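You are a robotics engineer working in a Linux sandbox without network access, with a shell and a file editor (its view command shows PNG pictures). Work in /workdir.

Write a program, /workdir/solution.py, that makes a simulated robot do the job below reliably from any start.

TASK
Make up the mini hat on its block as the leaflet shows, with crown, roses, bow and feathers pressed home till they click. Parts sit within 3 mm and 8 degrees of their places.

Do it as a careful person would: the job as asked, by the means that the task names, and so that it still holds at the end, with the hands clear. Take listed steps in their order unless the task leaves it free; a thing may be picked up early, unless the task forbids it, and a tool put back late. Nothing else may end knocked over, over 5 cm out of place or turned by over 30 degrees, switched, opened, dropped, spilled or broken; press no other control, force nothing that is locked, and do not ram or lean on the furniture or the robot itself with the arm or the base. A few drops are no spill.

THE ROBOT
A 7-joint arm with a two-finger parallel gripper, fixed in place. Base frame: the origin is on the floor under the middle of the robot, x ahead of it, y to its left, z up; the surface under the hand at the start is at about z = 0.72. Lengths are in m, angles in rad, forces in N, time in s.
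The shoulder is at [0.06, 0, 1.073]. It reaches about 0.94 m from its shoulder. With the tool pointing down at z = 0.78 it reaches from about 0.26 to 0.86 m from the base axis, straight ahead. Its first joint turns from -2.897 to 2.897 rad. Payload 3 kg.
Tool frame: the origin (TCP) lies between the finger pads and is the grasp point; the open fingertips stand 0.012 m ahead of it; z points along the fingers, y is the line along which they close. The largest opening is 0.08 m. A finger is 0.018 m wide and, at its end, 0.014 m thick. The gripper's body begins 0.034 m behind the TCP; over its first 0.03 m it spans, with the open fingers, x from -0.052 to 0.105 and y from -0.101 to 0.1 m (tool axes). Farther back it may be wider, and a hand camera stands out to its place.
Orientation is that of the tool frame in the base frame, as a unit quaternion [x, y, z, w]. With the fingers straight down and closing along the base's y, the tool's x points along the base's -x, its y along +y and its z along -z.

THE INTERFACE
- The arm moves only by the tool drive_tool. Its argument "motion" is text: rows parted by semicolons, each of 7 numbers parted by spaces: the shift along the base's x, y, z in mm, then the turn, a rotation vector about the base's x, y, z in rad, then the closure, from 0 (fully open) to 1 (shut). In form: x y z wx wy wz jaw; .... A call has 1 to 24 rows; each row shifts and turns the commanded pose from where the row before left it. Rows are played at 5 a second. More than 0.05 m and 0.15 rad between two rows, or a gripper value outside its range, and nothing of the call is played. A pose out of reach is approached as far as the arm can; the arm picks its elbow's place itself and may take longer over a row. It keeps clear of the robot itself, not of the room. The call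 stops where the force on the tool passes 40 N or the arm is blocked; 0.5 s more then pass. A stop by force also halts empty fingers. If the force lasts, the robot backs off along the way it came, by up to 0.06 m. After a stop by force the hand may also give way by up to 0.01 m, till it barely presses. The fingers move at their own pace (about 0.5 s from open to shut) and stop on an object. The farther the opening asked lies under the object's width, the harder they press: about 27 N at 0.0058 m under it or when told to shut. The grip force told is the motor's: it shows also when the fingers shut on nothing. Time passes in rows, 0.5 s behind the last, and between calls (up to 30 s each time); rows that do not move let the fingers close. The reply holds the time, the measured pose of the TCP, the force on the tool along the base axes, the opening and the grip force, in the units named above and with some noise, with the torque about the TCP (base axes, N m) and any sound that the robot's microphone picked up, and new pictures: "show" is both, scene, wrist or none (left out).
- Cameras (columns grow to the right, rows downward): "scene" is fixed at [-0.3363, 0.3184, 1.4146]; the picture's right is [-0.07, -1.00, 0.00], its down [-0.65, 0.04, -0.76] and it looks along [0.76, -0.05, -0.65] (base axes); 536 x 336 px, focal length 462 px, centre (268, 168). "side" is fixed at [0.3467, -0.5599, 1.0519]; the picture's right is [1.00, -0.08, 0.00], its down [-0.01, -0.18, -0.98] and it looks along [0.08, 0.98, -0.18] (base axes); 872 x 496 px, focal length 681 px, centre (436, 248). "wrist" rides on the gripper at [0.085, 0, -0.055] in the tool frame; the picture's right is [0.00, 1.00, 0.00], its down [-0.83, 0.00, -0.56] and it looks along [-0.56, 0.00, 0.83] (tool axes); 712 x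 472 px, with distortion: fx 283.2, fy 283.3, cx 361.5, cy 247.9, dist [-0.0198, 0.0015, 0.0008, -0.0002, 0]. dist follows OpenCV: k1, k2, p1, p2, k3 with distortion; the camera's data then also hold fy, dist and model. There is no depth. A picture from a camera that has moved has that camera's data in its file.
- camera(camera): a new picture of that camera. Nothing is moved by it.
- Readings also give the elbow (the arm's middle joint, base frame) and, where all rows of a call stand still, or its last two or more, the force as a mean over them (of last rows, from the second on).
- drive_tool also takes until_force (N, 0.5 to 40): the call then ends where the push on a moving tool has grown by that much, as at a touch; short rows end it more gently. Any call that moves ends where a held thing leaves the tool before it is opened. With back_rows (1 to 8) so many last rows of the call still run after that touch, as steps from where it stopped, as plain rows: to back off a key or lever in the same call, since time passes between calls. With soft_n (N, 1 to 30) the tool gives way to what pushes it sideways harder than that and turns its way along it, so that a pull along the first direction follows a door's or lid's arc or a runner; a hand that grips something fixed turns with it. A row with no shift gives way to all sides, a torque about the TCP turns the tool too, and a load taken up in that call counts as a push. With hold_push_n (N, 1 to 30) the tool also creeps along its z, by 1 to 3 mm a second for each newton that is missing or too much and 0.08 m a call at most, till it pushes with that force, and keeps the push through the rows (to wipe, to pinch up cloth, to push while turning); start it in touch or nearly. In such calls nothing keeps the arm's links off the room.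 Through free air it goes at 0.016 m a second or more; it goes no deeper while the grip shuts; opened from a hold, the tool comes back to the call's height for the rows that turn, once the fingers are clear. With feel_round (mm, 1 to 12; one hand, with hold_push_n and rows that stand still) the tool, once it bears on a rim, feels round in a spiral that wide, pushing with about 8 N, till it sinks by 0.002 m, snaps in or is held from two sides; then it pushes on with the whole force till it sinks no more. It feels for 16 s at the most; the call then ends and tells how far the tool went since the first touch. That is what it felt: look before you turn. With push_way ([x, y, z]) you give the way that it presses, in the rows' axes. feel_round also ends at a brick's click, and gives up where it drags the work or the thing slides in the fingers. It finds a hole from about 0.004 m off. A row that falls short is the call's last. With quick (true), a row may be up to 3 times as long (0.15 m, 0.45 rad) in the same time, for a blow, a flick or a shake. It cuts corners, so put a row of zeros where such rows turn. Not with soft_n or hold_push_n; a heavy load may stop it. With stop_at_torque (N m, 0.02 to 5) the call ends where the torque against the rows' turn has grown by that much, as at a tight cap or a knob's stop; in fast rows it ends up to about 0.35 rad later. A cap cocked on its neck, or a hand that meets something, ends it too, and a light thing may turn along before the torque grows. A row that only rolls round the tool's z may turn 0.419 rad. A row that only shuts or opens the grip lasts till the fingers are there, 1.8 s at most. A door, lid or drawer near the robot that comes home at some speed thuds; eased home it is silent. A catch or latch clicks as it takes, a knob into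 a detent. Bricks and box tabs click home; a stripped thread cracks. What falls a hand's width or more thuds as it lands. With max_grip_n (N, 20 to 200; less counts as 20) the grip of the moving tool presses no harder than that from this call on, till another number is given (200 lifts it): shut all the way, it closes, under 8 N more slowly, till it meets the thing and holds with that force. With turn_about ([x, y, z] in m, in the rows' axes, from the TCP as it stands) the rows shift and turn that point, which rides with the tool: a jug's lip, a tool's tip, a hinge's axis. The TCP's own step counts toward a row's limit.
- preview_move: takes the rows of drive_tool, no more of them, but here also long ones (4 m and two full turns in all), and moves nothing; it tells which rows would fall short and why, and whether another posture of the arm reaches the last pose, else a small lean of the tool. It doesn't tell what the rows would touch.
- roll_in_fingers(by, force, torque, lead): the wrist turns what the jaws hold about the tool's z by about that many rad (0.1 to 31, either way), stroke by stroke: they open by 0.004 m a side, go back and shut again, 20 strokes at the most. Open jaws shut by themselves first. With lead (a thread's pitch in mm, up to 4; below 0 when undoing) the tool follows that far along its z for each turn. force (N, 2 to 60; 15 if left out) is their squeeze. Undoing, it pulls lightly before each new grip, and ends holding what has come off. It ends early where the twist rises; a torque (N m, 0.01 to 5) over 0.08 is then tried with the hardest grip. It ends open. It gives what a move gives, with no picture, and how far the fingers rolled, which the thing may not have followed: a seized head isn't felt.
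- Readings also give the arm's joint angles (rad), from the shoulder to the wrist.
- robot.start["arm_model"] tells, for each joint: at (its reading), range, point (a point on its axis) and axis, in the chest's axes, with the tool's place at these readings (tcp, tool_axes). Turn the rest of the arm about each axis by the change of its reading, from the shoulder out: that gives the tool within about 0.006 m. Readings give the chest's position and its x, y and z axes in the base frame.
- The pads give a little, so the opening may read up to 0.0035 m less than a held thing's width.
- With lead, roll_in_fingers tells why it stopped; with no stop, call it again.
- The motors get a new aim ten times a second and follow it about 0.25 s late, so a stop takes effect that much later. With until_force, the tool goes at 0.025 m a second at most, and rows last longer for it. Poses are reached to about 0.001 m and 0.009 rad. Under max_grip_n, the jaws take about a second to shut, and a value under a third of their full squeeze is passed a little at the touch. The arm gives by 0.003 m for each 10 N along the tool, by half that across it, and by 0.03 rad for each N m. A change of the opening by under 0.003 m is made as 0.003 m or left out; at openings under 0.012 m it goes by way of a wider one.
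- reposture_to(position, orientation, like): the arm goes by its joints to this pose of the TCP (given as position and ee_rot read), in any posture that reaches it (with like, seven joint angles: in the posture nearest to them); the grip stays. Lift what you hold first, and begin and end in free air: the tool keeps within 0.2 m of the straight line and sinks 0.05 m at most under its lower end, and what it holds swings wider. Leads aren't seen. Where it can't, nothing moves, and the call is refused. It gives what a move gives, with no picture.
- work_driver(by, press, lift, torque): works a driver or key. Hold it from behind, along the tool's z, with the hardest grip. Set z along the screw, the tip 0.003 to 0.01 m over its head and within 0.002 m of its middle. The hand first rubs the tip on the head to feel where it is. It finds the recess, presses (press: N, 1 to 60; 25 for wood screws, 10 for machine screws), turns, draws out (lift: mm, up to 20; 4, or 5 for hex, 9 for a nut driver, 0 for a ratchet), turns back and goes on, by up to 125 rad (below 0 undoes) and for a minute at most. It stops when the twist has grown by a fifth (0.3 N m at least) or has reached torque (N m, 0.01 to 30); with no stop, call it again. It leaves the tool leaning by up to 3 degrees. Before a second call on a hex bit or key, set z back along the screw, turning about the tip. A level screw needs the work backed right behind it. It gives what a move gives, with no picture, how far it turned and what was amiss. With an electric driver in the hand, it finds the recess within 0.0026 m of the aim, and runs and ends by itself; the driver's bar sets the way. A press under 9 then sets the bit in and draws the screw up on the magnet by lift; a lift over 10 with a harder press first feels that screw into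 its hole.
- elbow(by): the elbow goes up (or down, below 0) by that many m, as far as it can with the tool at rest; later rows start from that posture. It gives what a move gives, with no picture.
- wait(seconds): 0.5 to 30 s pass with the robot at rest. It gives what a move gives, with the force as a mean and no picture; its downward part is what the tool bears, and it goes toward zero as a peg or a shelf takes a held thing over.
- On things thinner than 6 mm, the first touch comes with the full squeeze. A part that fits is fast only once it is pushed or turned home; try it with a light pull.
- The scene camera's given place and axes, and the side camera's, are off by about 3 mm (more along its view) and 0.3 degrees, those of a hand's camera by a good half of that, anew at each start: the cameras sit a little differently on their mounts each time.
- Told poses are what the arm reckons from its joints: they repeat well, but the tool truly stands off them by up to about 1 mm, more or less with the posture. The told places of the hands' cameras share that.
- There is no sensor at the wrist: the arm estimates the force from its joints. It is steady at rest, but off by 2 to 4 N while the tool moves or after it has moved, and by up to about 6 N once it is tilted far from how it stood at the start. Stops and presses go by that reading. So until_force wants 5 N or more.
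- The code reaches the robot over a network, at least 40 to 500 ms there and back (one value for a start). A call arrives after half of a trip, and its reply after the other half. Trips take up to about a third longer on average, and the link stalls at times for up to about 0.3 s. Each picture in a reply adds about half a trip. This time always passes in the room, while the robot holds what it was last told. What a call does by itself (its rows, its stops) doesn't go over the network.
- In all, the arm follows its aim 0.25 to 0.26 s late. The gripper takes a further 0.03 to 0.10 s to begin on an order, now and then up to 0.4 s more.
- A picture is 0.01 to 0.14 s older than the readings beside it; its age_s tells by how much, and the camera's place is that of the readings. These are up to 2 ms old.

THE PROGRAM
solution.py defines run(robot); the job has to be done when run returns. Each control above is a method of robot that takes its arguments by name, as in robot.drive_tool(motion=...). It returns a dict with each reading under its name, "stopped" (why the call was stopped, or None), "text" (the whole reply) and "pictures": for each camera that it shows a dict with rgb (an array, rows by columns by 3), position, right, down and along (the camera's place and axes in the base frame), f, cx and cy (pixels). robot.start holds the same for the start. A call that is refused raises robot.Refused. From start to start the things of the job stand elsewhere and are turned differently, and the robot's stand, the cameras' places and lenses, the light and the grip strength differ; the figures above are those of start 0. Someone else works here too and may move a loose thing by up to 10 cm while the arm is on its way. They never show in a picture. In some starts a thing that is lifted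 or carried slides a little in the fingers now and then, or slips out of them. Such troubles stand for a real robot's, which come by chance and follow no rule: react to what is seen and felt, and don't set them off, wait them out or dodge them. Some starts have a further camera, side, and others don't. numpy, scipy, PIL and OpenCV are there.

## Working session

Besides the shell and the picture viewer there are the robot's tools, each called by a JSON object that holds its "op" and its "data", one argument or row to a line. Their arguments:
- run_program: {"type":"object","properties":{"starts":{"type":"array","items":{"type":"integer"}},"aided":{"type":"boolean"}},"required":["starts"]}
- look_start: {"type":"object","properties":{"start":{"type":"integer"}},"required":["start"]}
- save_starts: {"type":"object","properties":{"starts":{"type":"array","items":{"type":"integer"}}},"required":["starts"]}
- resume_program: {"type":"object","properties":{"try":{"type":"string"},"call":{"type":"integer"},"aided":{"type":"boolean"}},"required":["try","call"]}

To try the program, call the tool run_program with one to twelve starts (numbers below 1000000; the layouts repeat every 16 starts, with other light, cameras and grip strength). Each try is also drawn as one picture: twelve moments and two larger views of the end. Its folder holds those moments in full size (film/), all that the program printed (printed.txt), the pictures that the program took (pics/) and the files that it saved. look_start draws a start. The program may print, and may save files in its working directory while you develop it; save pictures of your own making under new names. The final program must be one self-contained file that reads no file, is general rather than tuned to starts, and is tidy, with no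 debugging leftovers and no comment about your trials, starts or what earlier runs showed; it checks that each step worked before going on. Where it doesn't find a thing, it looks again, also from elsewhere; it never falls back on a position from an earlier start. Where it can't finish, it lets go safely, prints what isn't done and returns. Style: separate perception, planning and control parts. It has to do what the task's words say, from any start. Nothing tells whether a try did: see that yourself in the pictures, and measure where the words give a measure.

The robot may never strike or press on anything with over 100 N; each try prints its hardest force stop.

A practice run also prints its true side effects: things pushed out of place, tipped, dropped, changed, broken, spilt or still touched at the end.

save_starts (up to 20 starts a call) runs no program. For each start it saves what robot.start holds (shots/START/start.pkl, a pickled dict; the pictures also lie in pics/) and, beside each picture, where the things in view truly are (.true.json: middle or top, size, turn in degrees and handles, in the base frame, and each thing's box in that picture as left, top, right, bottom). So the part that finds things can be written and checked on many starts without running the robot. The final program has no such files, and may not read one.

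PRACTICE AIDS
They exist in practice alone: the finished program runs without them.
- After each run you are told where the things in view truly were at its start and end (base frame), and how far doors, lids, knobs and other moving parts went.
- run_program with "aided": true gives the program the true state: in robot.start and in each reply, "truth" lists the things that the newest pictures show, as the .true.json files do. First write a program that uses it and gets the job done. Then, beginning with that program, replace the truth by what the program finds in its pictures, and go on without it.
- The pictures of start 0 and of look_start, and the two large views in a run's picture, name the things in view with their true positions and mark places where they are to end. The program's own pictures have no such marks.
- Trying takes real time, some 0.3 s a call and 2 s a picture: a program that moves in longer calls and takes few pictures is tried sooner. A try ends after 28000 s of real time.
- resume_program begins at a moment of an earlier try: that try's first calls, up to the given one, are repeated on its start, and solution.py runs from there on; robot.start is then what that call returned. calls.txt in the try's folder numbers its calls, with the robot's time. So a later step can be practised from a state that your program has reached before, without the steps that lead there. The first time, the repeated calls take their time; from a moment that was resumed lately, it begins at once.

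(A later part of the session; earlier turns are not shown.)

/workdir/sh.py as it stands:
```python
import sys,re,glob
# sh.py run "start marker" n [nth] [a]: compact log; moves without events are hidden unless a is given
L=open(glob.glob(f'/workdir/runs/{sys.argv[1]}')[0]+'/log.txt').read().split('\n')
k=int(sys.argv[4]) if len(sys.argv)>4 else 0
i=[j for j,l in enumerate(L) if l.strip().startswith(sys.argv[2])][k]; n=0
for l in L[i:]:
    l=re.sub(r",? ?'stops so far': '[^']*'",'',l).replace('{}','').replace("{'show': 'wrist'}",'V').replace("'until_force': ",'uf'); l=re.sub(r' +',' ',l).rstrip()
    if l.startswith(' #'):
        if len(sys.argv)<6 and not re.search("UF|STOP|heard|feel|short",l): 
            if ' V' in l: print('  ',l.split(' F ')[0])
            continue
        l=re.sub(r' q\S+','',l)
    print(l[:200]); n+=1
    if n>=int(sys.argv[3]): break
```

```bash
cd /workdir && cat src/50_plan.py src/60_control.py
```

```text
# ======================================================================================
# Planning
# ======================================================================================

HOVER = 0.05    # height over a grasp at which the hand stops to look
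REACH = 0.718   # from the shoulder to the wrist
SURVEY_Z = 1.06


def survey_stations(middle, start):
    """Tool poses on two arcs about the shoulder: out looking down, and back looking outward."""
    angles = bearing(middle) + np.linspace(-39, 39, 7) * DEG
    if bearing(start[:3, 3]) > bearing(middle):
        angles = angles[::-1]
    return [pose(SHOULDER * (1, 1, 0) + heading(angle) * radius + UP * SURVEY_Z,
                 tool_axes(angle, heading(angle - np.pi / 2) * lean * DEG))
            for radius, lean, arc in ((0.45, 0, angles), (0.52, 28, angles[::-1])) for angle in arc]


def search_places(middle):
    """Places all over the work area, the nearest to its middle first."""
    places = [SHOULDER * (1, 1, 0) + heading(bearing(middle) + angle * DEG) * radius + UP * TABLE_Z
              for radius, step in ((0.36, 30), (0.56, 22), (0.76, 15)) for angle in np.arange(-45, 46, step)]
    return sorted(places, key=lambda place: np.linalg.norm(place - middle))


def blind_spots(world, views):
    """Places on the table beside the known things, those first that the views have shown worst."""
    things, ticks = world.others(None), np.arange(-1, 1, 0.01)
    grid = np.stack(np.meshgrid(ticks, ticks, TABLE_Z + 7 * MM), -1)[:, :, 0]
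    shown = sum(sample(view.uncovered(things), view.project(grid))
                / np.linalg.norm(grid - view.camera[:3, 3], axis=-1) ** 2 for view in views)
    beside, clear = (cKDTree(points[:, :2]).query(grid[..., :2], distance_upper_bound=0.1)[0]
                     for points in (world.skins(), np.vstack([world.skins(), world.clutter])))
    chosen = (clear > 0.014) & (beside < 0.06) & (np.linalg.norm(grid[..., :2], axis=-1) > 0.25)
    return spaced(grid[chosen][np.argsort(shown[chosen])], 0.1, 5)


def spaced(places, distance, count):
    """The first few places that lie well apart."""
    kept = []
    for place in places:
        if len(kept) < count and all(np.linalg.norm(place - other) > distance for other in kept):
            kept.append(place)
    return kept


def next_probe(tool, misses):
    """The level shift of the tool that is likeliest to bring a tip over its hole, after those that missed."""
    ahead = unit(tool[:3, 0] * (1, 1, 0))
    along, across = np.meshgrid(*[np.arange(-24, 25) * 0.25] * 2)
    shifts = (along[..., None] * ahead + across[..., None] * np.cross(UP, ahead)) * MM
    chance = (1 + (along / 2.2) ** 2 + (across / 1.5) ** 2) ** -3     # the camera judges worst along its view
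    for miss in misses:
        chance *= 1 - 0.9 * np.exp(-(np.linalg.norm((shifts - miss)[..., :2], axis=-1) / (1.3 * MM)) ** 4)
    return shifts.reshape(-1, 3)[np.argmax(cv2.GaussianBlur(chance, (0, 0), 3))]


def seat_goals(part, world):
    """The poses in which a part may be let go at its seat, each with a cost."""
    seat = shifted(world.seat(part), UP * part.drop)
    if part is BRIM:
        # The brim is turned so that the hand can later lean in from the roses' side with the pin.
        yaws = bearing(seat[:3, 3]) + np.arange(-75, 106, 15) * DEG
        costs = strain(np.array([pose(seat[:3, 3] + UP * 0.1, tool_axes(yaw) @ turn((0, -45 * DEG, 0))) for yaw in yaws]))
        costs = np.minimum(costs - costs.min(), 5)
        return [(upright(seat[:3, 3], yaw - np.pi / 2), cost) for yaw, cost in zip(yaws, costs)]
    spins = np.arange(0, 2 * np.pi - 1e-6, part.period or 15 * DEG)
    return [(seat @ upright((0, 0, 0), spin), 0.7 * (part in ROSES and spin > 0)) for spin in spins]


def strain(tools):
    """How awkward each tool pose is for the arm; inf where it is beyond reach."""
    along = tools[..., :3, 2]
    wrist = tools[..., :3, 3] - 0.207 * along - SHOULDER
    wrist = wrist - 0.088 * unit(wrist - np.sum(wrist * along, -1, keepdims=True) * along)
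    stretch, outward = np.linalg.norm(wrist, axis=-1), np.arctan2(wrist[..., 1], wrist[..., 0])
    slope = (np.arccos(np.clip((stretch ** 2 + 0.0476) / (0.786 * stretch), -1, 1))
             - np.arcsin(wrist[..., 2] / stretch) + 12 * DEG)
    bend = np.arctan2(-along[..., 2], along[..., 0] * np.cos(outward) + along[..., 1] * np.sin(outward)) - slope
    yaw = np.arctan2(-tools[..., 1, 0] - tools[..., 0, 1], tools[..., 1, 1] - tools[..., 0, 0])
    roll = np.abs(wrap(yaw - outward - 0.75))
    tilt = np.arccos(np.clip(-along[..., 2], -1, 1))
    cost = (2 * np.exp((np.minimum(stretch, REACH) - REACH) / 0.015) + 2 * np.exp((0.25 - stretch) / 0.03)
            + 0.5 * (roll / 2.6) ** 6 + (np.minimum(bend + 5 * DEG, 0) / (25 * DEG)) ** 2 + tilt / (30 * DEG))
    return np.where((stretch < REACH) & (stretch > 0.25) & (roll < 2.7) & (tilt < 55 * DEG), cost, np.inf)


def hand_boxes(gap):
    return np.vstack([finger_boxes(gap), BODY_BOXES])


def bounds(points):
    return np.array([[points.min(0), points.max(0)]])


def box_distances(boxes, points):
    """Distance of each point from each box."""
    outside = np.maximum(np.maximum(boxes[:, None, 0] - points, points - boxes[:, None, 1]), 0)
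    return np.sqrt(np.einsum('ijk,ijk->ij', outside, outside))


def heights_over_table(boxes, tools):
    """Height of each box's lowest corner, for each tool pose."""
    upward = tools[..., None, 2, :3]
    return tools[..., None, 2, 3] + np.minimum(boxes[:, 0] * upward, boxes[:, 1] * upward).sum(-1) - TABLE_Z


def tightness(clearances):
    """Cost of the clearances of the hand's boxes; the body wants more room than the fingers."""
    room = np.array([1.5] * 4 + [5] * len(BODY_BOXES)) * MM
    cost = np.sum(0.8 * np.exp(-np.maximum(clearances, 0) / room), -1)
    return np.where(np.all(clearances > 0.3 * room, -1), cost, np.inf)


class Space:
    """The room that the hand has while it handles one part."""

    def __init__(self, world, part=None, banned=()):
        self.world, self.banned, self.costs = world, banned, {}
        tall = thinned(world.clutter[world.clutter[:, 2] > TABLE_Z + 0.23], 0.02)
        walls = [tall + UP * rise for rise in np.arange(0.04, 0.4, 0.04)]
        known = world.skins(part)
        self.points = np.vstack([known, world.clutter, *walls])
        self.margins = np.where(np.arange(len(self.points)) < len(known), 0, 3 * MM)

    def clearances(self, tool, boxes):
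        """Distance from each box to the nearest obstacle other than the table, up to 3 cm."""
        lowest = heights_over_table(boxes, tool).min() + TABLE_Z
        local = apply(inverse(tool), self.points)
        near = ((self.points[:, 2] > lowest - 0.03) & np.all(local > boxes[:, 0].min(0) - 0.03, 1)
                & np.all(local < boxes[:, 1].max(0) + 0.03, 1))
        return (box_distances(boxes, local[near]) - self.margins[near]).min(1, initial=0.03)

    def cost(self, tool, gap):
        """Cost of coming straight down to a pose."""
        if any(near(tool, banned, 0.02, 12 * DEG) for banned in self.banned):
            return np.inf
        key = ((tool.round(4) + 0.0).tobytes(), gap)
        if key not in self.costs:
            boxes = hand_boxes(gap)
            clearances = self.clearances(tool, boxes)
            for rise in np.arange(0.01, HOVER + MM, 0.01):
                if np.isfinite(tightness(clearances)) and clearances.min() < 0.025:
                    clearances = np.minimum(clearances, self.clearances(shifted(tool, UP * rise), boxes))
            self.costs[key] = float(tightness(clearances))
        return self.costs[key]

    def route(self, start, end, boxes):
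        """Corners of the lowest clear way from start to end: up, across and down."""
        def clearance(corners):
            tools = np.array([corners[0], *glide(*corners, 0.025, 0.2)])
            if np.isinf(strain(tools[[0, -1]])).any() and corners[0][2, 3] > lowest:
                return -1.0
            return min(min(self.clearances(tool, boxes).min(), heights_over_table(boxes, tool).min()) for tool in tools)

        lowest, tried = max(start[2, 3], end[2, 3]), []
        for height in lowest + np.arange(0, 0.25, 0.02):
            corners = [shifted(tool, UP * (height - tool[2, 3])) for tool in (start, end)]
            tried.append((clearance(corners), corners))
            if tried[-1][0] > 0.02:
                break
        room, corners = max(tried, key=lambda entry: entry[0])
        if room < 2 * MM:
            raise Trouble('no clear way for the hand')
        return corners

    def hides(self, target, tool):
        """Whether something stands between a point and the camera."""
        way, offsets = (tool @ CAMERA_MOUNT)[:3, 3] - target, self.points - target
        shares = np.clip(offsets @ way / (way @ way), 0, 1)
        return np.linalg.norm(offsets - np.outer(shares, way), axis=1).min() < 8 * MM

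    def viewpoints(self, target):
        """Tool poses that aim the camera at a point, one for each side that it can come from; clear views first."""
        outward, tools = bearing(target), []
        farthest = max(np.linalg.norm((target - SHOULDER)[:2]), 0.6)
        for side in (0, 70, -70, 180, 35, -35, 125):
            for lean, ahead, distance in ((0, 0.07, 0.17), (0, 0, 0.19), (25, 0.03, 0.2), (25, 0.03, 0.28), (35, 0, 0.36)):
                axes = tool_axes(outward + side * DEG, heading(outward - np.pi / 2) * lean * DEG)
                tool = pose(target + axes @ (ahead, 0, -distance), axes)
                if (np.isfinite(strain(tool)) and np.linalg.norm((tool[:3, 3] - SHOULDER)[:2]) <= farthest + MM
                        and tool[2, 3] > TABLE_Z + 0.16 and self.clearances(tool, hand_boxes(0.08)).min() > 0.02):
                    tools.append(tool)
                    break
        return sorted(tools, key=lambda tool: self.hides(target, tool))

    def free_spots(self, radius):
        """Places on the table with room round them, the best first."""
        table = np.array(self.world.on_table)[:, :2]
        grid = np.stack(np.meshgrid(*(np.arange(low, high, 0.01) for low, high in zip(table.min(0), table.max(0)))), -1)
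        sides = ConvexHull(table).equations
        grid = grid[np.all(grid @ sides[:, :2].T + sides[:, 2] < 0, -1)]
        room = cKDTree(self.points[:, :2]).query(grid)[0]
        worth = np.minimum(room, 0.12) - 0.15 * np.abs(np.linalg.norm(grid - SHOULDER[:2], axis=1) - 0.54)
        return spaced(grid[room > radius][np.argsort(-worth[room > radius])], 0.06, 3)


@dataclass
class Transfer:
    """A way to take a part up and to bring it to a goal."""
    handle: Handle
    grip: np.ndarray    # the tool in the part's frame
    goal: np.ndarray
    cost: float


def open_gap(handle):
    """With a skew grip the fingers start wide, and turn the part's shaft aside as they shut."""
    return min(max(handle.width + 14 * MM, 26 * MM * np.tan(abs(handle.skew) * DEG)), 0.08)


def release_gap(handle):
    return max(handle.width + 6 * MM, 14 * MM)


def grips_of(handle):
    """Tool poses in the part's frame that close on a handle, and their costs."""
    if handle.skew:
        square = FINGERS_DOWN @ turn((0, -82 * DEG, 0))
        rolls, pitches, asides = (handle.skew, handle.skew + 180), range(2, 41, 2), (0,)
    else:
        square = FINGERS_DOWN
        rolls, pitches, asides = (0,), (6, 12, 18, 25, 31, 37, 45, 57, 70, 76, 82, 90, 135, 155, 168, 180), (0, -4.5, 4.5)
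    spin, roll, pitch, aside, deep = (values.ravel() for values in np.meshgrid(
        handle.spins, rolls, [0, *pitches, *-np.array(pitches)], asides, (0, 2, 4, 6, 8)))
    grips = np.tile(np.eye(4), (len(spin), 1, 1))
    grips[:, :3, :3] = (turn(np.outer(spin, UP * DEG)) @ square @ turn(np.outer(roll, UP * DEG))
                        @ turn(np.outer(-pitch, (0, DEG, 0))))
    grips[:, :3, 3] = handle.middle - np.einsum('ijk,ik->ij', grips[:, :3, :3], np.c_[aside, 0 * aside, deep] * MM)
    return grips, handle.cost + 0.05 * deep + 0.08 * np.abs(aside) + 4 * (np.abs(pitch) < handle.slant)


def open_cost(tools, gap):
    """Cost of tool poses over the bare table."""
    return strain(tools) + tightness(heights_over_table(hand_boxes(gap), tools) + 0.7 * MM)


def best_goal(space, handle, grip, goals):
    """The cheapest of the goals for a part held with that grip, with its cost."""
    gap, best = release_gap(handle), (None, np.inf)
    tools = np.array([goal @ grip for goal, _ in goals])
    costs = np.array([cost for _, cost in goals]) + open_cost(tools, gap)
    for index in np.argsort(costs):
        if costs[index] < best[1]:
            best = min(best, (goals[index][0], costs[index] + space.cost(tools[index], gap)), key=lambda entry: entry[1])
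    return best


def best_transfer(part, start, goals, space, seating):
    """The cheapest way to bring a part from start to one of the goals; None if there is none."""
    best = Transfer(None, None, None, np.inf)
    for handle in part.handles if goals else ():
        grips, costs = grips_of(handle)
        costs = costs + open_cost(start @ grips, open_gap(handle))
        # To seat a part, the camera has to see the end that goes in first.
        usable = np.isfinite(costs) & ((grips[:, 2, 0] < 0.5) & handle.seats | (not seating))
        grips, costs = grips[usable], costs[usable]
        least = costs + np.min([cost + open_cost(goal @ grips, release_gap(handle)) for goal, cost in goals], axis=0)
        for index in np.argsort(least):
            grip, bound = grips[index], least[index] + 0.1
            if bound >= best.cost:
                break
            extra = tightness(box_distances(hand_boxes(open_gap(handle)), apply(inverse(grip), part.skin)).min(1))
            if bound + extra < best.cost:
                extra += space.cost(start @ grip, open_gap(handle))
            if bound + extra < best.cost:
                goal, cost = best_goal(space, handle, grip, goals)
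                best = min(best, Transfer(handle, grip, goal, costs[index] + extra + cost), key=lambda way: way.cost)
    return best if np.isfinite(best.cost) else None


def with_hat_made(world):
    """The world as it will be when only the pin is left."""
    later = copy.copy(world)
    later.poses = dict(world.poses)
    for part in (BRIM, CROWN, BAND, *TRIMMINGS):
        if part not in world.seated:
            goals = seat_goals(part, later)
            transfer = part is BRIM and part in world.poses and best_transfer(part, world.poses[part], goals, Space(later, part), True)
            later.poses[part] = transfer.goal if transfer else min(goals, key=lambda goal: goal[1])[0]
    return later


def pin_gets_shut_in(world):
    """Whether the pin is much easier to take now than it will be beside the finished hat."""
    if PIN not in world.poses or BLOCK not in world.poses:
        return False
    start = world.poses[PIN]
    now, later = (best_transfer(PIN, start, [(start, 0)], Space(state, PIN), False) for state in (world, with_hat_made(world)))
    return bool(now) and (not later or later.cost > now.cost + 1)


def hole_goals(part, world):
    """Poses in which a trimming may be let go so that it slides into a free hole of the rack."""
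    holes = [hole for hole in world.free_holes(part) if not near(world.poses[part], pose(hole), 6 * MM, np.inf)]
    return [(upright(hole + UP * 4 * MM, yaw), 0.0) for hole in holes for yaw in np.arange(0, 360, 20) * DEG]


def staging_goals(part, world, banned):
    """Poses on the table from which a part can be brought on, a trimming to the rack and others to their seats."""
    later = with_hat_made(world) if part is PIN else world
    space, holes, goals = Space(later, part, banned), hole_goals(part, world), []
    for spot in Space(world, part).free_spots(part.radius + 0.02):
        for rest in part.rests:
            yaws = yaws_of(part, rest, 30 * DEG)
            for yaw in yaws:
                start = resting(part, rest, yaw, spot)
                onward = best_transfer(part, start, holes or seat_goals(part, later), space, not holes)
                spins = np.arange(0, 360, 15 if len(yaws) == 1 else 360) * DEG
                cost = onward.cost if onward else 20 + 6 * tilt_of(start)     # at worst it gets into the open, less upturned
                goals += [(start @ upright((0, 0, 0), spin), cost) for spin in spins]
    return goals


# ======================================================================================
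# Control
# ======================================================================================

class Arm:
    """Moves the hand. Each call starts from the measured pose, so that errors don't add up."""

    def __init__(self, robot):
        self.robot, self.reply = robot, robot.start
        self.lens = calibrate(robot.start['pictures']['wrist'], self.gap)
        self.jaw = 0.0
        self.least_gap = 0.0    # under this gap the fingers have lost what they held
        self.clicked = False

    @property
    def tool(self):
        return pose(self.reply['position'], Rotation.from_quat(self.reply['ee_rot']).as_matrix())

    @property
    def gap(self):
        return self.reply['finger_gap']

    @property
    def holds(self):
        return self.least_gap > 0

    def motion(self, tools):
        rows = [(*(new - old)[:3, 3] / MM, *rotvec(new[:3, :3] @ old[:3, :3].T), self.jaw)
                for old, new in zip([self.tool, *tools], tools[:24])]
        return '; '.join(' '.join(f'{value:.5f}' for value in row) for row in rows)

    def play(self, tools, **options):
        """Drives through the poses; True if the call was stopped."""
        self.reply = self.robot.drive_tool(motion=self.motion(tools), **options)
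        self.clicked |= 'snap' in str(self.reply.get('heard'))
        if self.gap < self.least_gap:
            self.least_gap = 0.0
            raise Trouble('it slipped out of the fingers')
        return bool(self.reply['stopped'])

    def reaches(self, corners):
        tools = [tool for leg in zip([self.tool, *corners], corners) for tool in glide(*leg, 0.3, 0.7)]
        try:
            return 'would fall short' not in self.robot.preview_move(motion=self.motion(tools))
        except self.robot.Refused:
            return False

    def elbow_drift(self):
        """How far the elbow has swung off the line from shoulder to hand, as it does when the hand turns a lot."""
        return self.reply['joint angles'][2]

    def straighten(self):
        """Swings the elbow back in small steps, with the hand at rest."""
        for _ in range(5):
            back = np.clip(self.elbow_drift(), -0.5, 0.5)
            if abs(back) > 0.15:
                like = np.array(self.reply['joint angles']) + (back, 0, -back, 0, 0, 0, 0)
                with suppress(self.robot.Refused):
                    self.reply = self.robot.reposture_to(position=list(self.reply['position']),
                                                         orientation=list(self.reply['ee_rot']), like=like.tolist())

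    def move(self, goal, step=0.04):
        """Goes straight to a pose through free air."""
        for _ in range(4):
            if self.play(glide(self.tool, goal, step)):
                raise Trouble('the hand was stopped on its way')
            if near(self.tool, goal, 2 * MM, 1.5 * DEG):
                return
        raise Trouble('a pose is out of reach')

    def lower(self, goal, force, step=2 * MM):
        """Goes over a pose and slowly down to it; True if it met that force on the way."""
        for _ in range(int((self.tool - goal)[2, 3] / (20 * step)) + 1):
            over = shifted(goal, UP * max((self.tool - goal)[2, 3] - step, 0))
            if self.play(glide(self.tool, over, 4 * MM) + glide(over, goal, step), until_force=force):
                return True
        return False

    def draw_up(self, height):
        """Goes slowly up; False if that takes force. A single stop may come from the friction of the joints."""
        goal = shifted(self.tool, UP * height)
        return any(not self.play(glide(self.tool, goal, 2 * MM), until_force=5) or near(self.tool, goal, height / 2, np.inf)
                   for _ in range(2))

    def work_in(self):
        """Circles under a light push till the held part slips into its place."""
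        self.play([self.tool] * 3, hold_push_n=15, feel_round=4, push_way=[0, 0, -1])

    def set_gap(self, gap):
        """Takes effect with the next move."""
        self.jaw, self.least_gap = float(np.clip(1 - gap / 0.08, 0, 1)), 0.0

    def open(self, gap):
        self.set_gap(gap)
        self.play([self.tool] * 2)

    def close(self, width):
        """Shuts the fingers; True if they hold something of that width."""
        self.open(0.0)
        if abs(self.gap - width) < 1.5 * MM + 0.15 * width:
            self.least_gap = 0.5 * self.gap
        return self.holds

    def view(self):
        self.play([self.tool], show='wrist')
        return View(self.reply['pictures']['wrist'], self.gap, self.lens)
```

```bash
cd /workdir && cat dev.py src/z_trace.py mk.sh; python sh.py 043_start119 "> mount brim" 70
```

```text
"""development helpers: loads the concatenated sources as a module"""
import glob,json,pickle,sys,time,types,os
import numpy as np, cv2
np.set_printoptions(precision=2,suppress=True,linewidth=170)
_src=''.join(open(f).read() for f in sorted(glob.glob('/workdir/src/[0-9]*.py')))
open('/workdir/tmp/cat.py','w').write(_src)
exec(compile(_src,'/workdir/tmp/cat.py','exec'))
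def sheet(ims,cols,name='/workdir/tmp/a.png'):
    H=max(i.shape[0] for i in ims);W=max(i.shape[1] for i in ims)
    ims=[np.pad(i,((0,H-i.shape[0]),(0,W-i.shape[1]),(0,0))) for i in ims]
    while len(ims)%cols: ims.append(np.zeros_like(ims[0]))
    cv2.imwrite(name,np.vstack([np.hstack(ims[r:r+cols]) for r in range(0,len(ims),cols)]))
def raw_truth(s):
    th={}
    for f in glob.glob(f'/workdir/shots/{s}/pics/*.true.json'):
        for t in json.load(open(f))['things']: th[(t['name'],tuple(t['centre']))]=t
    return list(th.values())
def true_poses(s):
    T=raw_truth(s%16); out={}
    for t in T:
        c=np.array(t['centre']); y=t['yaw']*DEG; n=t['name']
        for k,nm in (('block','hat block'),('brim','straw hat brim'),('crown','straw hat crown'),('band','hat band')):
            if n==nm: out[k]=upright([c[0],c[1],.72],y)
        if n=='pearl hatpin':
            a=heading(y+np.pi/2); out['pin']=pose([*(c-a*.0175)[:2],.7275],turn(UP*(y-np.pi/2))@turn([0,82*DEG,0]))
        if n=='hat bow':
            F=upright([c[0],c[1],.764],y); F=F@pose([-.03,.03,0]); out['rack']=shifted(F,-UP*.044)
            for k,(x,yy) in {'red rose':(30,-90),'yellow rose':(-30,-90),'pink rose':(-30,-30),'bow':(30,-30),'left feather':(-30,90),'right feather':(30,90)}.items(): out[k]=F@pose([x*MM,yy*MM,0])
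    return out
def survey_data(s):
    return pickle.load(open(glob.glob(f'/workdir/runs/01[56]_start{s}/survey.pkl')[0],'rb'))
def gam(rgb,g=.65): return (255*(rgb[...,::-1]/255)**g).astype(np.uint8)
def overlay(view,uv,k=3,box=None,pad=15,cols=None):
    x0,y0,x1,y1=box if box else (max(0,int(uv[:,0].min()-pad)),max(0,int(uv[:,1].min()-pad)),int(uv[:,0].max()+pad),int(uv[:,1].max()+pad))
    im=cv2.resize(gam(view.rgb[y0:y1,x0:x1]),None,fx=k,fy=k,interpolation=cv2.INTER_CUBIC)
    for i,p in enumerate(uv): cv2.circle(im,tuple(np.round(((p-[x0,y0])+.5)*k-.5).astype(int)),1,(0,255,0) if cols is None else cols[i],-1)
    return im
P={p.name:p for p in [BLOCK,RACK,BRIM,CROWN,BAND,PIN,*TRIMMINGS]}
def load(run,call):
    d=pickle.load(open(glob.glob(f'/workdir/runs/{run}/v{call:03d}.pkl')[0],'rb'))
    pic=dict(d['picture'],rgb=cv2.imdecode(d['picture']['rgb'],cv2.IMREAD_COLOR))
    v=View(pic,d['gap'],Lens(d['mount'],d['white'])); v.d=d; v.call=call; v.run=run
    w=World(); w.poses={P[n]:T for n,T in d['poses'].items()}; w.seated=[P[n] for n in d['seated']]; v.world=w
    return v
def calls(run): return sorted(int(os.path.basename(f)[1:-4]) for f in glob.glob(f'/workdir/runs/{run}/v*.pkl'))
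def crop(v,part,T,size=330,others=(),dots=True,pad=12,g=.65):
    uv=v.project(apply(T,part.corners)); c=(uv.min(0)+uv.max(0))/2; h=np.ptp(uv,axis=0).max()/2+pad; k=size/(2*h)
    M=np.array([[k,0,-(c[0]-h)*k],[0,k,-(c[1]-h)*k]]); im=cv2.warpAffine(gam(v.rgb,g),M,(size,size),flags=cv2.INTER_CUBIC)
    if dots:
        for p in v.project(outline(part,T,v,others)[0]): cv2.circle(im,tuple(map(int,np.round(M@[*p,1]))),1,(0,255,0),-1)
    cv2.putText(im,'%s %d'%(v.run[-3:],v.call),(2,12),0,.4,(0,0,255)); return im
RUNS={6:'020_start6',0:'021_start0',1:'021_start1',3:'021_start3',**{s:f'024_start{s}' for s in (2,4,5,7,8,9,10,11,12,13,14,15)}}
def survey_views(run):
    vs=[]
    for c in calls(run)[:18]:
        vs.append(load(run,c))
    return vs
def desc(T): y,l=tool_angles(T); return 'r%.2f y%d t%d'%(np.linalg.norm((T[:3,3]-SHOULDER)[:2]),(y-bearing(T[:3,3]))/DEG,np.linalg.norm(l)/DEG)
def world_of(s):
    W=pickle.load(open(f'/workdir/tmp/w{s}.pkl','rb')); w=World(); w.raised=W['raised']; w.poses={P[n]:T for n,T in true_poses(s).items()}; w.clutter=clutter_of(w.raised,w.skins())
    w.on_table=[p for k in (BLOCK,BRIM,CROWN,BAND,RACK) for p in apply(w.poses[k],k.corners)]
    return w


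# ---- development trace ----
import pickle as _pk, time as _tm, json as _js
_log = open('log.txt', 'w')
def _say(*a): print(*a, file=_log, flush=True)
def _p(T): return '[%.1f %.1f %.1f y%.1f t%.1f]' % (*T[:3, 3] * 1000, yaw_of(T) / DEG, tilt_of(T) / DEG)
def _t(T):
    y, l = tool_angles(T); return '[%.1f %.1f %.1f y%.0f l%.0f]' % (*T[:3, 3] * 1000, (y - bearing(T[:3, 3])) / DEG, np.linalg.norm(l) / DEG)
_state = dict(calls=0, views=0, job=None, depth=0)
class _Robot:
    def __init__(s, r): s._r = r; s.start = r.start; s.Refused = r.Refused
    def __getattr__(s, name):
        f = getattr(s._r, name)
        def call(**k):
            _state['calls'] += 1
            try: r = f(**k)
            except s.Refused as e: _say('   REFUSED', name, str(e)[:200]); raise
            if r.get('t', 0) > _state.get('cap', 1150): raise SystemError('dev cap')
            if name == 'preview_move':
                if 'would fall short' in r: _say('   #%d preview short: %s' % (_state['calls'], str(r['would fall short'])[:140]))
                return r
            ex = {a: b for a, b in r.items() if not a.startswith(('joints allow', 'stopped in', 'mean')) and a not in ('t', 'position', 'ee_rot', 'ft_force', 'ft_torque', 'finger_gap', 'finger_force', 'joint angles', 'elbow', 'chest position', 'chest axes', 'stopped', 'text', 'pictures', 'truth')}
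            st = r.get('stopped') or ''
            _say('   #%d %.0fs' % (_state['calls'], r['t']), _t(pose(r['position'], Rotation.from_quat(r['ee_rot']).as_matrix())), 'F', r['ft_force'], 'g%.1f' % (r['finger_gap'] * 1000), 'q%.2f' % r['joint angles'][2], name if name != 'drive_tool' else '',
                 {a: b for a, b in k.items() if a not in ('motion', 'position', 'orientation', 'like')} or '', 'UF' if 'as much as was asked' in st else 'STOP ' + st[:150] if st else '', str(ex)[:250] if ex else '')
            if r.get('pictures'): _state['truth'] = r.get('truth')
            return r
        return call
_NAMES = dict(block='hat block', rack='trimmings block', brim='brim', crown='crown', band='band', pin='hatpin', bow='bow')
def _truth(part, T):
    key = _NAMES.get(part.name, part.name.split()[-1]); c = apply(T, part.middle)
    L = [t for t in _state.get('truth') or [] if key in t['name']]
    if not L: return ''
    t = min(L, key=lambda t: np.linalg.norm(t['centre'] - c)); e = (c - t['centre']) * 1000
    return 'err(%.1f %.1f %.1f) true y%.0f t%.0f' % (*e, t['yaw'], t['tilt'])
def _wrap(cls, name, show=None):
    f = getattr(cls, name)
    def g(s, *a, **k):
        if not show: _say('>', name, *[x.name for x in a if isinstance(x, Part)])
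        t0 = _tm.process_time(); r = f(s, *a, **k)
        if show: _say(' ', name, show(s, r, *a, **k), '(%.1fs)' % (_tm.process_time() - t0))
        return r
    setattr(cls, name, g)
for _n in ('survey', 'find', 'take', 'release', 'set_down', 'stage', 'mount', 'line_up', 'insert', 'withdraw'): _wrap(Job, _n)
_wrap(Job, 'plan', lambda s, r, part, goals, seating: r and '%s cost %.1f h%s grip %s at %s to %s' % (part.name, r.cost, (r.handle.middle * 1000).round(), (apply(inverse(r.grip), r.handle.middle) * 1000).round(), _t(s.world.poses[part] @ r.grip), _t(r.goal @ r.grip)))
_wrap(World, 'search', lambda s, r, part, *a: '%s %s m%.2f' % (part.name, _p(r.pose), r.merit()))
_wrap(World, 'find_again', lambda s, r, part, *a: '%s %s %s' % (part.name, r, (_p(s.poses[part]) + ' ' + _truth(part, s.poses[part])) if r else ''))
_fit, _fits = fit, []
def fit(*a, **k):
    r = _fit(*a, **k); _fits[:] = _fits[-1:] + [r]; return r
def _m(f): return 'm%.2f(s%.2f c%.2f n%d)' % (f.merit(), f.support, f.colour, f.seen)
_wrap(Job, 'find_hole', lambda s, r, *a: str((r * 1000).round(1)))
_wrap(World, 'confirm', lambda s, r, part, *a: '%s %s %s %s %s' % (part.name, r, _p(_fits[-1].pose), _m(_fits[-1]), _truth(part, _fits[-1].pose)))
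_wrap(World, 'confirm_seated', lambda s, r, part, *a: '%s %s %s off %s %s %s' % (part.name, r, _p(_fits[-1].pose), ((_fits[-1].pose - s.poses[seat_of(part)[0]] @ seat_of(part)[1])[:3, 3] * 1000).round(1), _m(_fits[-1]), _truth(part, _fits[-1].pose)))
_held_pose = held_pose
def held_pose(part, in_hand, handle, view):
    r = _held_pose(part, in_hand, handle, view)
    _say('  held', part.name, *['%s d%s r%s;' % (_m(f), (apply(inverse(view.tool) @ f.pose, handle.middle) - apply(in_hand, handle.middle)).round(4) * 1000, (rotvec((inverse(view.tool) @ f.pose)[:3, :3] @ in_hand[:3, :3].T) / DEG).round(1)) for f in _fits], _truth(part, view.tool @ r))
    return r
_view = Arm.view
def _logged_view(s):
    v = _view(s); j = _state['job']; _state['views'] += 1
    d = dict(picture=s.reply['pictures']['wrist'], gap=s.gap, mount=s.lens.mount, white=s.lens.white, call=_state['calls'], truth=_state.get('truth'),
             poses={p.name: T for p, T in j.world.poses.items()}, seated=[p.name for p in j.world.seated], held=j.held and j.held.name, in_hand=j.in_hand,
             handle=j.held and [h is j.handle for h in j.held.handles].index(True))
    d['picture'] = dict(d['picture'], rgb=cv2.imencode('.png', d['picture']['rgb'])[1])
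    _pk.dump(d, open('v%03d.pkl' % _state['calls'], 'wb'))
    return v
Arm.view = _logged_view
_init = Job.__init__
def _logged_init(s, robot): _init(s, robot); _state['job'] = s
Job.__init__ = _logged_init
_run = run
def run(robot):
    import builtins, traceback
    globals()['print'] = lambda *a, **k: builtins.print(*a, **k) if k else (builtins.print(*a), _say('!!', *a))
    try: _run(_Robot(robot))
    except Exception: _say(traceback.format_exc()); raise
    finally:
        j = _state['job']; _pk.dump(dict(raised=j.world.raised, clutter=j.world.clutter, poses={p.name: T for p, T in j.world.poses.items()}), open('world.pkl', 'wb'))
        _say('END cpu %.0fs views %d calls %d' % (_tm.process_time(), _state['views'], _state['calls']))
#!/bin/bash
cd /workdir; cat src/[0-9]*.py > solution.py; [ "$1" = clean ] || cat src/z_trace.py >> solution.py; python -m py_compile solution.py
> mount brim
 plan brim cost 0.7 h[ 0. 0. 11.] grip [0. 0. 8.] at [218.9 556.4 739.0 y5 l0] to [376.7 397.9 767.0 y75 l0] (0.4s)
> take brim
    #110 212s [218.8 556.2 789.3 y5 l0]
 confirm brim True [218.9 556.8 720.0 y3.9 t0.0] m0.46(s0.58 c0.65 n478) err(1.0 0.8 0.2) true y54 t0 (0.2s)
    #116 220s [218.4 557.0 768.8 y5 l0]
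 held brim m0.20(s0.33 c0.38 n485) d[-0.2 -0. 16. ] r[0.6 1.8 0.1]; m0.19(s0.32 c0.37 n490) d[-0.4 0.1 16.7] r[ 0.7 1.3 -0.8]; err(0.7 0.1 0.9) true y54 t0
> line_up brim
    #120 226s [353.9 428.8 812.4 y71 l1]
 held brim m0.21(s0.35 c0.36 n487) d[-0. 0. 16.3] r[ 0.9 1.7 -0.1]; m0.21(s0.35 c0.36 n485) d[-0.2 -0. 16.6] r[ 0.6 1.5 -0.2]; err(1.5 -0.6 0.5) true y102 t0
 confirm block False [376.3 409.8 720.0 y0.0 t0.0] m0.14(s0.21 c0.41 n30) err(-54.7 -15.2 -0.0) true y130 t0 (0.1s)
> set_down
> release
> find block
    #130 240s [332.8 343.3 918.5 y-0 l0]
    #133 243s [413.2 338.0 919.0 y78 l0]
    #136 248s [310.6 419.8 919.3 y-78 l0]
 search block [432.0 424.5 720.0 y0.0 t0.0] m0.64 (0.9s)
 find_again block True [432.0 424.5 720.0 y0.0 t0.0] err(1.0 -0.5 0.0) true y130 t0 (0.9s)
!! brim: the hat has been moved
> mount brim
 plan brim cost 0.8 h[ 0. 0. 11.] grip [0. 0. 8.] at [219.4 556.9 739.4 y5 l0] to [432.0 424.5 767.0 y60 l0] (0.6s)
> take brim
    #140 256s [219.2 557.2 789.4 y5 l0]
 confirm brim True [219.3 557.1 720.3 y3.8 t0.3] m0.44(s0.55 c0.65 n480) err(0.3 0.1 0.5) true y54 t0 (0.1s)
    #146 264s [218.6 556.8 768.7 y5 l0]
 held brim m0.19(s0.31 c0.36 n480) d[-0.4 -0.1 16.3] r[ 0.1 1.7 -0.1]; m0.17(s0.31 c0.31 n472) d[-0.4 -0. 17.7] r[ 0.4 -2.6 0.9]; err(1.2 0.4 1.0) true y54 t0
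> line_up brim
    #150 270s [419.2 460.7 812.8 y57 l0]
 held brim m0.18(s0.32 c0.33 n489) d[-0.1 0. 16.4] r[ 0.5 0.1 -1.2]; m0.19(s0.33 c0.34 n479) d[-0.3 -0.2 17. ] r[ 0.9 -0.3 0. ]; err(1.2 -0.8 0.4) true y84 t1
 confirm block True [432.1 424.0 720.1 y0.0 t0.0] m0.93(s0.95 c0.97 n27) err(1.1 -1.0 0.1) true y130 t0 (0.1s)
> insert brim
> release
    #155 278s [431.8 423.1 816.2 y60 l0]
 confirm_seated brim True [432.6 424.2 747.8 y33.7 t0.3] off [-0.3 0.8 -0.3] m0.44(s0.54 c0.64 n435) err(0.6 0.3 0.0) true y84 t0 (0.2s)
> mount crown
 plan crown cost 1.4 h[ 0. 0. 31.] grip [0. 0. 0.] at [489.0 538.8 751.0 y-21 l18] to [432.8 423.6 782.6 y45 l18] (0.3s)
> take crown
    #159 283s [489.1 538.8 801.0 y-21 l18]
 confirm crown True [489.8 536.9 720.5 y0.0 t0.0] m0.77(s0.78 c0.98 n116) err(0.8 -0.1 0.5) true y-49 t0 (0.1s)
    #165 290s [489.7 536.7 781.1 y-21 l18]
 held crown m0.63(s0.70 c0.79 n91) d[-0.2 0.1 -0.3] r[-0.1 0.3 0.1]; m0.62(s0.70 c0.79 n91) d[-0.1 0. -0.4] r[-0.3 0.4 -0.1]; err(0.3 0.5 0.4) true y-49 t0
> line_up crown
    #169 297s [432.3 424.0 825.1 y75 l18]
 held crown m0.58(s0.66 c0.79 n92) d[ 0. -0. 0.] r[ 0. -0.1 -0.1]; m0.58(s0.66 c0.79 n92) d[ 0. -0. 0.1] r[-0.1 -0.2 -0.4]; err(0.9 -0.4 0.3) true y45 t0
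 confirm brim True [432.7 423.9 748.1 y33.8 t0.3] m0.41(s0.54 c0.59 n438) err(0.7 -0.1 0.3) true y84 t0 (0.1s)
> insert crown
 #171 300s [433.4 424.6 794.3 y75 l18] F [1.1, -0.2, 0.4] g49.9 {uf7} UF
 #172 302s [432.6 424.3 784.3 y75 l18] F [1.5, -0.5, 2.5] g49.9 {uf9} UF
 #173 304s [432.2 424.5 783.3 y75 l18] F [0.9, -0.1, 1.2] g49.9 {uf8} UF {'heard': 'snap'}
> release
    #176 307s [432.6 424.1 833.9 y75 l18]
 confirm_seated crown True [432.8 423.9 752.6 y93.5 t0.3] off [0. 0. 0.9] m0.71(s0.71 c0.98 n116) err(0.7 0.0 0.6) true y45 t0 (0.1s)
> mount band
> withdraw
 plan None (1.5s)
> stage band
 plan None (0.0s)
 plan band cost 4.9 h[0. 0. 7.] grip [ 5. -0. 8.] at [388.7 745.7 736.0 y-36 l18] to [229.1 520.3 736.0 y63 l18] (0.1s)
> take band
    #183 321s [388.9 745.3 786.5 y-36 l18]
 confirm band True [387.7 744.7 720.1 y0.0 t0.0] m0.77(s0.77 c0.99 n256) err(0.7 0.7 0.7) true y-93 t0 (0.1s)
    #189 329s [389.4 746.0 765.9 y-36 l18]
 held band m0.61(s0.68 c0.80 n210) d[-0.5 0.1 -0. ] r[-0.1 0.7 0.1]; m0.60(s0.68 c0.80 n213) d[-0.4 0. -0.1] r[-0.3 0.8 -0.4]; err(1.6 1.3 0.1) true y-93 t1
> set_down
> release
    #196 340s [229.3 519.4 785.3 y63 l18]
 confirm band True [231.7 518.3 720.0 y105.0 t0.1] m0.76(s0.76 c0.99 n256) err(0.7 0.3 0.7) true y12 t0 (0.1s)
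> withdraw
 plan band cost 1.3 h[0. 0. 7.] grip [0. 0. 8.] at [231.7 518.2 735.0 y18 l0] to [432.8 424.0 767.3 y-15 l0] (0.7s)
> take band
    #203 350s [231.8 518.2 785.4 y19 l0]
 confirm band True [231.7 518.4 720.1 y105.0 t0.1] m0.74(s0.75 c1.00 n246) err(0.7 0.4 0.7) true y12 t0 (0.1s)
    #209 359s [231.2 518.0 764.0 y18 l0]
 held band m0.62(s0.69 c0.81 n259) d[-0.3 -0. -0.4] r[ 0. 0.2 -0. ]; m0.64(s0.72 c0.80 n255) d[ 0. -0. -0.7] r[ 0. 0.4 -0.3]; err(0.5 1.1 0.5) true y13 t0
> line_up band
    #213 364s [433.2 423.5 828.9 y-16 l0]
 held band m0.58(s0.68 c0.74 n258) d[ 0. -0. -0.] r[ 0. 0.3 -0. ]; m0.58(s0.68 c0.74 n260) d[ 0.1 -0. -0. ] r[0.1 0.4 0. ]; err(1.2 0.4 -0.1) true y-45 t0
 confirm brim True [433.1 424.4 748.3 y33.5 t0.3] m0.37(s0.47 c0.64 n317) err(1.1 0.4 0.5) true y84 t0 (0.2s)
> insert band
> release
    #218 372s [431.3 424.0 816.5 y-15 l0]
 confirm_seated band True [431.3 424.4 751.7 y49.2 t0.4] off [ 0. 0. -0.6] m0.58(s0.75 c0.60 n144) err(1.3 0.5 -0.7) true y-44 t0 (0.1s)
> mount red rose
> withdraw
 plan red rose cost 0.5 h[ 0. 0. 11.] grip [0. 0. 6.] at [580.5 145.2 781.0 y5 l0] to [397.2 385.2 779.6 y30 l0] (1.0s)
> take red rose
    #224 382s [580.6 146.6 830.8 y5 l0]
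 confirm red rose True [581.3 145.3 764.0 y-23.9 t0.0] m0.55(s0.58 c0.91 n56) err(1.3 -0.7 0.0) true y-24 t0 (0.1s)
    #231 391s [580.8 145.0 811.1 y6 l0]
 held red rose m0.61(s0.68 c0.81 n59) d[-0. -0. -0.] r[-0.2 0.1 -0. ]; m0.76(s0.83 c0.83 n60) d[ 0. 0. -0.1] r[-2.3 0.1 0.3]; err(0.8 -0.1 -0.3) true y-23 t3
> line_up red rose
    #235 397s [397.6 385.8 805.1 y30 l0]
 held red rose m0.56(s0.65 c0.74 n59) d[-0.1 -0. 0. ] r[-0.2 0.1 0. ]; m0.62(s0.71 c0.77 n59) d[-0. -0.2 -0. ] r[-1.8 0.1 -0.1]; err(0.9 0.6 -0.3) true y34 t3
```

```bash
cd /workdir && for d in runs/0{33,35,39,43}_*; do echo $d $(grep -m1 "search brim" $d/log.txt) "|" $(grep -m1 "confirm brim" $d/log.txt | cut -c1-130); done; grep -n "search\|confirm\|find_again" runs/043_start119/log.txt | head -24
```

```text
runs/033_start36 search brim [154.8 550.6 720.0 y-90.2 t0.0] m0.66 (6.5s) | confirm brim True [154.5 549.4 719.9 y-90.2 t0.0] m0.56(s0.66 c0.73 n472) err(-0.5 -0.6 0.1) true y-90 t0 (0.2s)
runs/033_start37 search brim [-32.9 417.0 720.0 y18.5 t0.0] m0.77 (4.8s) | confirm brim True [-32.4 418.6 720.0 y18.6 t0.0] m0.60(s0.68 c0.77 n465) err(-0.4 -0.4 0.2) true y19 t0 (0.2s)
runs/033_start42 search brim [74.0 528.9 720.0 y62.4 t0.0] m0.75 (5.8s) | confirm brim True [75.2 528.2 720.0 y62.2 t0.0] m0.59(s0.68 c0.77 n472) err(0.3 0.2 0.2) true y62 t0 (0.1s)
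runs/033_start43 search brim [296.7 498.7 720.0 y-51.1 t0.0] m0.68 (5.0s) | confirm brim True [295.3 498.3 719.9 y-51.0 t0.0] m0.56(s0.65 c0.73 n468) err(0.3 0.2 0.1) true y-51 t0 (0.2s)
runs/033_start46 search brim [354.9 467.0 720.0 y-43.2 t0.0] m0.72 (6.1s) | confirm brim True [354.8 466.5 719.9 y-43.2 t0.0] m0.59(s0.69 c0.73 n476) err(-0.2 -0.5 0.1) true y-43 t0 (0.1s)
runs/033_start47 search brim [200.7 481.4 720.0 y-122.3 t0.0] m0.77 (6.6s) | confirm brim True [201.7 481.2 720.0 y-122.4 t0.0] m0.63(s0.69 c0.82 n456) err(-0.3 -0.8 0.2) true y-122 t0 (0.2s)
runs/035_start48 search brim [196.1 392.5 720.0 y-79.7 t0.0] m0.70 (5.3s) | confirm brim True [194.3 391.9 720.1 y-79.8 t0.0] m0.58(s0.67 c0.75 n473) err(-0.7 0.8 0.3) true y-80 t0 (0.1s)
runs/035_start50 search brim [46.5 618.6 720.0 y-138.9 t0.0] m0.55 (5.3s) | confirm brim True [45.6 617.8 719.9 y-139.1 t0.0] m0.52(s0.60 c0.74 n471) err(-0.4 -0.2 0.1) true y-139 t0 (0.2s)
runs/035_start55 search brim [218.2 557.7 720.0 y54.4 t0.0] m0.58 (4.4s) | confirm brim True [219.1 556.3 720.1 y54.1 t0.0] m0.53(s0.63 c0.71 n492) err(1.1 0.4 0.3) true y54 t0 (0.1s)
runs/035_start57 search brim [-103.7 617.1 720.0 y-28.4 t0.0] m0.67 (5.3s) | confirm brim True [-103.0 617.1 720.1 y-28.3 t0.0] m0.59(s0.67 c0.76 n473) err(0.0 1.0 0.3) true y-28 t0 (0.1s)
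runs/035_start60 search brim [556.2 721.2 720.0 y-5.7 t0.0] m0.46 (4.9s) | confirm brim True [556.5 719.5 719.9 y-7.8 t0.0] m0.54(s0.65 c0.71 n353) err(0.6 0.5 0.1) true y-7 t0 (0.1s)
runs/035_start61 search brim [274.1 530.3 720.0 y135.9 t0.0] m0.68 (5.2s) | confirm brim True [273.0 526.3 720.0 y135.9 t0.0] m0.62(s0.71 c0.74 n470) err(-0.1 -0.7 0.2) true y136 t0 (0.1s)
runs/039_start64 search brim [196.7 391.7 720.0 y-80.2 t0.0] m0.73 (4.4s) | confirm brim True [195.9 391.3 720.2 y-80.2 t0.0] m0.55(s0.63 c0.78 n479) err(0.9 0.2 0.4) true y-80 t0 (0.1s)
runs/039_start65 search brim [207.1 519.0 720.0 y65.5 t0.0] m0.62 (4.8s) | confirm brim True [206.8 518.1 719.9 y65.4 t0.0] m0.53(s0.63 c0.73 n465) err(-0.2 0.2 0.1) true y65 t0 (0.2s)
runs/039_start67 search brim [158.4 486.0 720.0 y160.3 t0.0] m0.67 (4.7s) | confirm brim True [158.2 485.6 720.0 y160.2 t0.0] m0.54(s0.64 c0.72 n471) err(0.2 0.6 0.2) true y160 t0 (0.2s)
runs/039_start70 search brim [483.9 338.6 720.0 y60.0 t0.0] m0.60 (4.4s) | confirm brim True [482.8 337.7 720.0 y59.7 t0.0] m0.55(s0.65 c0.72 n459) err(-0.2 -1.2 0.2) true y60 t0 (0.1s)
runs/039_start72 search brim [212.6 424.3 720.0 y30.7 t0.0] m0.77 (5.1s) | confirm brim True [212.1 424.0 720.1 y30.6 t0.0] m0.61(s0.69 c0.78 n474) err(0.1 1.0 0.3) true y31 t0 (0.1s)
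runs/039_start73 search brim [-104.1 617.4 720.0 y-28.2 t0.0] m0.74 (4.3s) | confirm brim True [-104.1 617.0 720.2 y-28.2 t0.0] m0.60(s0.69 c0.76 n471) err(-0.1 1.0 0.4) true y-28 t0 (0.1s)
runs/043_start114 search brim [45.9 617.7 720.0 y-139.0 t0.0] m0.72 (5.6s) | confirm brim True [45.2 617.8 720.1 y-139.1 t0.0] m0.61(s0.69 c0.78 n475) err(-0.8 -0.2 0.3) true y-139 t0 (0.1s)
runs/043_start116 search brim [157.0 549.9 720.0 y-90.3 t0.0] m0.68 (5.7s) | confirm brim True [155.4 549.7 720.0 y-90.2 t0.0] m0.61(s0.71 c0.73 n476) err(0.4 -0.3 0.2) true y-90 t0 (0.1s)
runs/043_start117 search brim [-33.5 417.6 720.0 y18.6 t0.0] m0.72 (4.8s) | confirm brim True [-32.3 418.7 720.0 y18.6 t0.0] m0.56(s0.64 c0.78 n482) err(-0.3 -0.3 0.2) true y19 t0 (0.1s)
runs/043_start119 search brim [217.8 557.4 720.0 y104.6 t0.0] m0.48 (5.0s) | confirm brim True [218.9 556.8 720.0 y3.9 t0.0] m0.46(s0.58 c0.65 n478) err(1.0 0.8 0.2) true y54 t0 (0.2s)
runs/043_start122 search brim [74.3 529.3 720.0 y62.4 t0.0] m0.69 (5.0s) | confirm brim True [75.1 528.2 720.0 y62.2 t0.0] m0.59(s0.69 c0.75 n472) err(0.2 0.2 0.2) true y62 t0 (0.1s)
runs/043_start123 search brim [294.5 499.5 720.0 y-50.8 t0.0] m0.72 (6.7s) | confirm brim True [294.7 498.5 720.0 y-50.8 t0.0] m0.60(s0.67 c0.79 n481) err(-0.3 0.5 0.2) true y-51 t0 (0.1s)
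34:  search rack [589.3 240.1 720.0 y156.0 t0.0] m0.64 (5.4s)
35:  search block [376.7 397.9 720.0 y0.0 t0.0] m0.66 (1.4s)
36:  search brim [217.8 557.4 720.0 y104.6 t0.0] m0.48 (5.0s)
37:  search crown [489.0 538.8 720.0 y0.0 t0.0] m0.62 (1.1s)
38:  search band [387.1 744.8 720.0 y0.0 t0.0] m0.54 (1.7s)
53:  confirm rack True [589.8 240.1 720.0 y156.1 t0.0] m0.59(s0.66 c0.80 n355) err(0.8 0.1 0.0) true y-24 t0 (0.2s)
54:  search left feather [599.2 335.2 764.0 y-24.1 t0.0] m0.52 (3.6s)
55:  search right feather [654.2 310.7 764.0 y-25.4 t0.0] m0.49 (3.4s)
56:  search red rose [580.5 145.2 764.0 y-23.9 t0.0] m0.66 (1.5s)
57:  search pink rose [549.9 224.6 764.0 y-23.9 t0.0] m0.57 (1.4s)
58:  search yellow rose [525.1 170.5 764.0 y-23.9 t0.0] m0.53 (1.1s)
59:  search bow [604.9 200.2 764.0 y-24.2 t0.0] m0.51 (2.1s)
60:  search pin [422.9 300.4 727.7 y22.3 t81.5] m0.54 (8.0s)
69:  search brim [218.9 556.4 720.0 y4.0 t0.0] m0.52 (2.4s)
70:  find_again brim True [218.9 556.4 720.0 y4.0 t0.0] err(1.0 0.4 0.2) true y54 t0 (7.3s)
82:  confirm pin True [423.7 299.5 727.7 y22.4 t81.5] m0.74(s0.82 c0.81 n61) err(0.7 -0.1 0.1) true y115 t82 (0.1s)
98:  confirm pin False [417.9 242.7 728.0 y-39.0 t81.4] m0.32(s0.36 c0.81 n60) err(-2.5 -4.5 0.4) true y34 t82 (0.1s)
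114:  search pin [416.6 243.3 727.7 y-58.3 t81.5] m0.74 (1.4s)
115:  find_again pin True [416.6 243.3 727.7 y-58.3 t81.5] err(0.5 0.1 0.1) true y34 t82 (1.4s)
122:  confirm brim True [218.9 556.8 720.0 y3.9 t0.0] m0.46(s0.58 c0.65 n478) err(1.0 0.8 0.2) true y54 t0 (0.2s)
136:  confirm block False [376.3 409.8 720.0 y0.0 t0.0] m0.14(s0.21 c0.41 n30) err(-54.7 -15.2 -0.0) true y130 t0 (0.1s)
153:  search block [432.0 424.5 720.0 y0.0 t0.0] m0.64 (0.9s)
154:  find_again block True [432.0 424.5 720.0 y0.0 t0.0] err(1.0 -0.5 0.0) true y130 t0 (0.9s)
162:  confirm brim True [219.3 557.1 720.3 y3.8 t0.3] m0.44(s0.55 c0.65 n480) err(0.3 0.1 0.5) true y54 t0 (0.1s)
```

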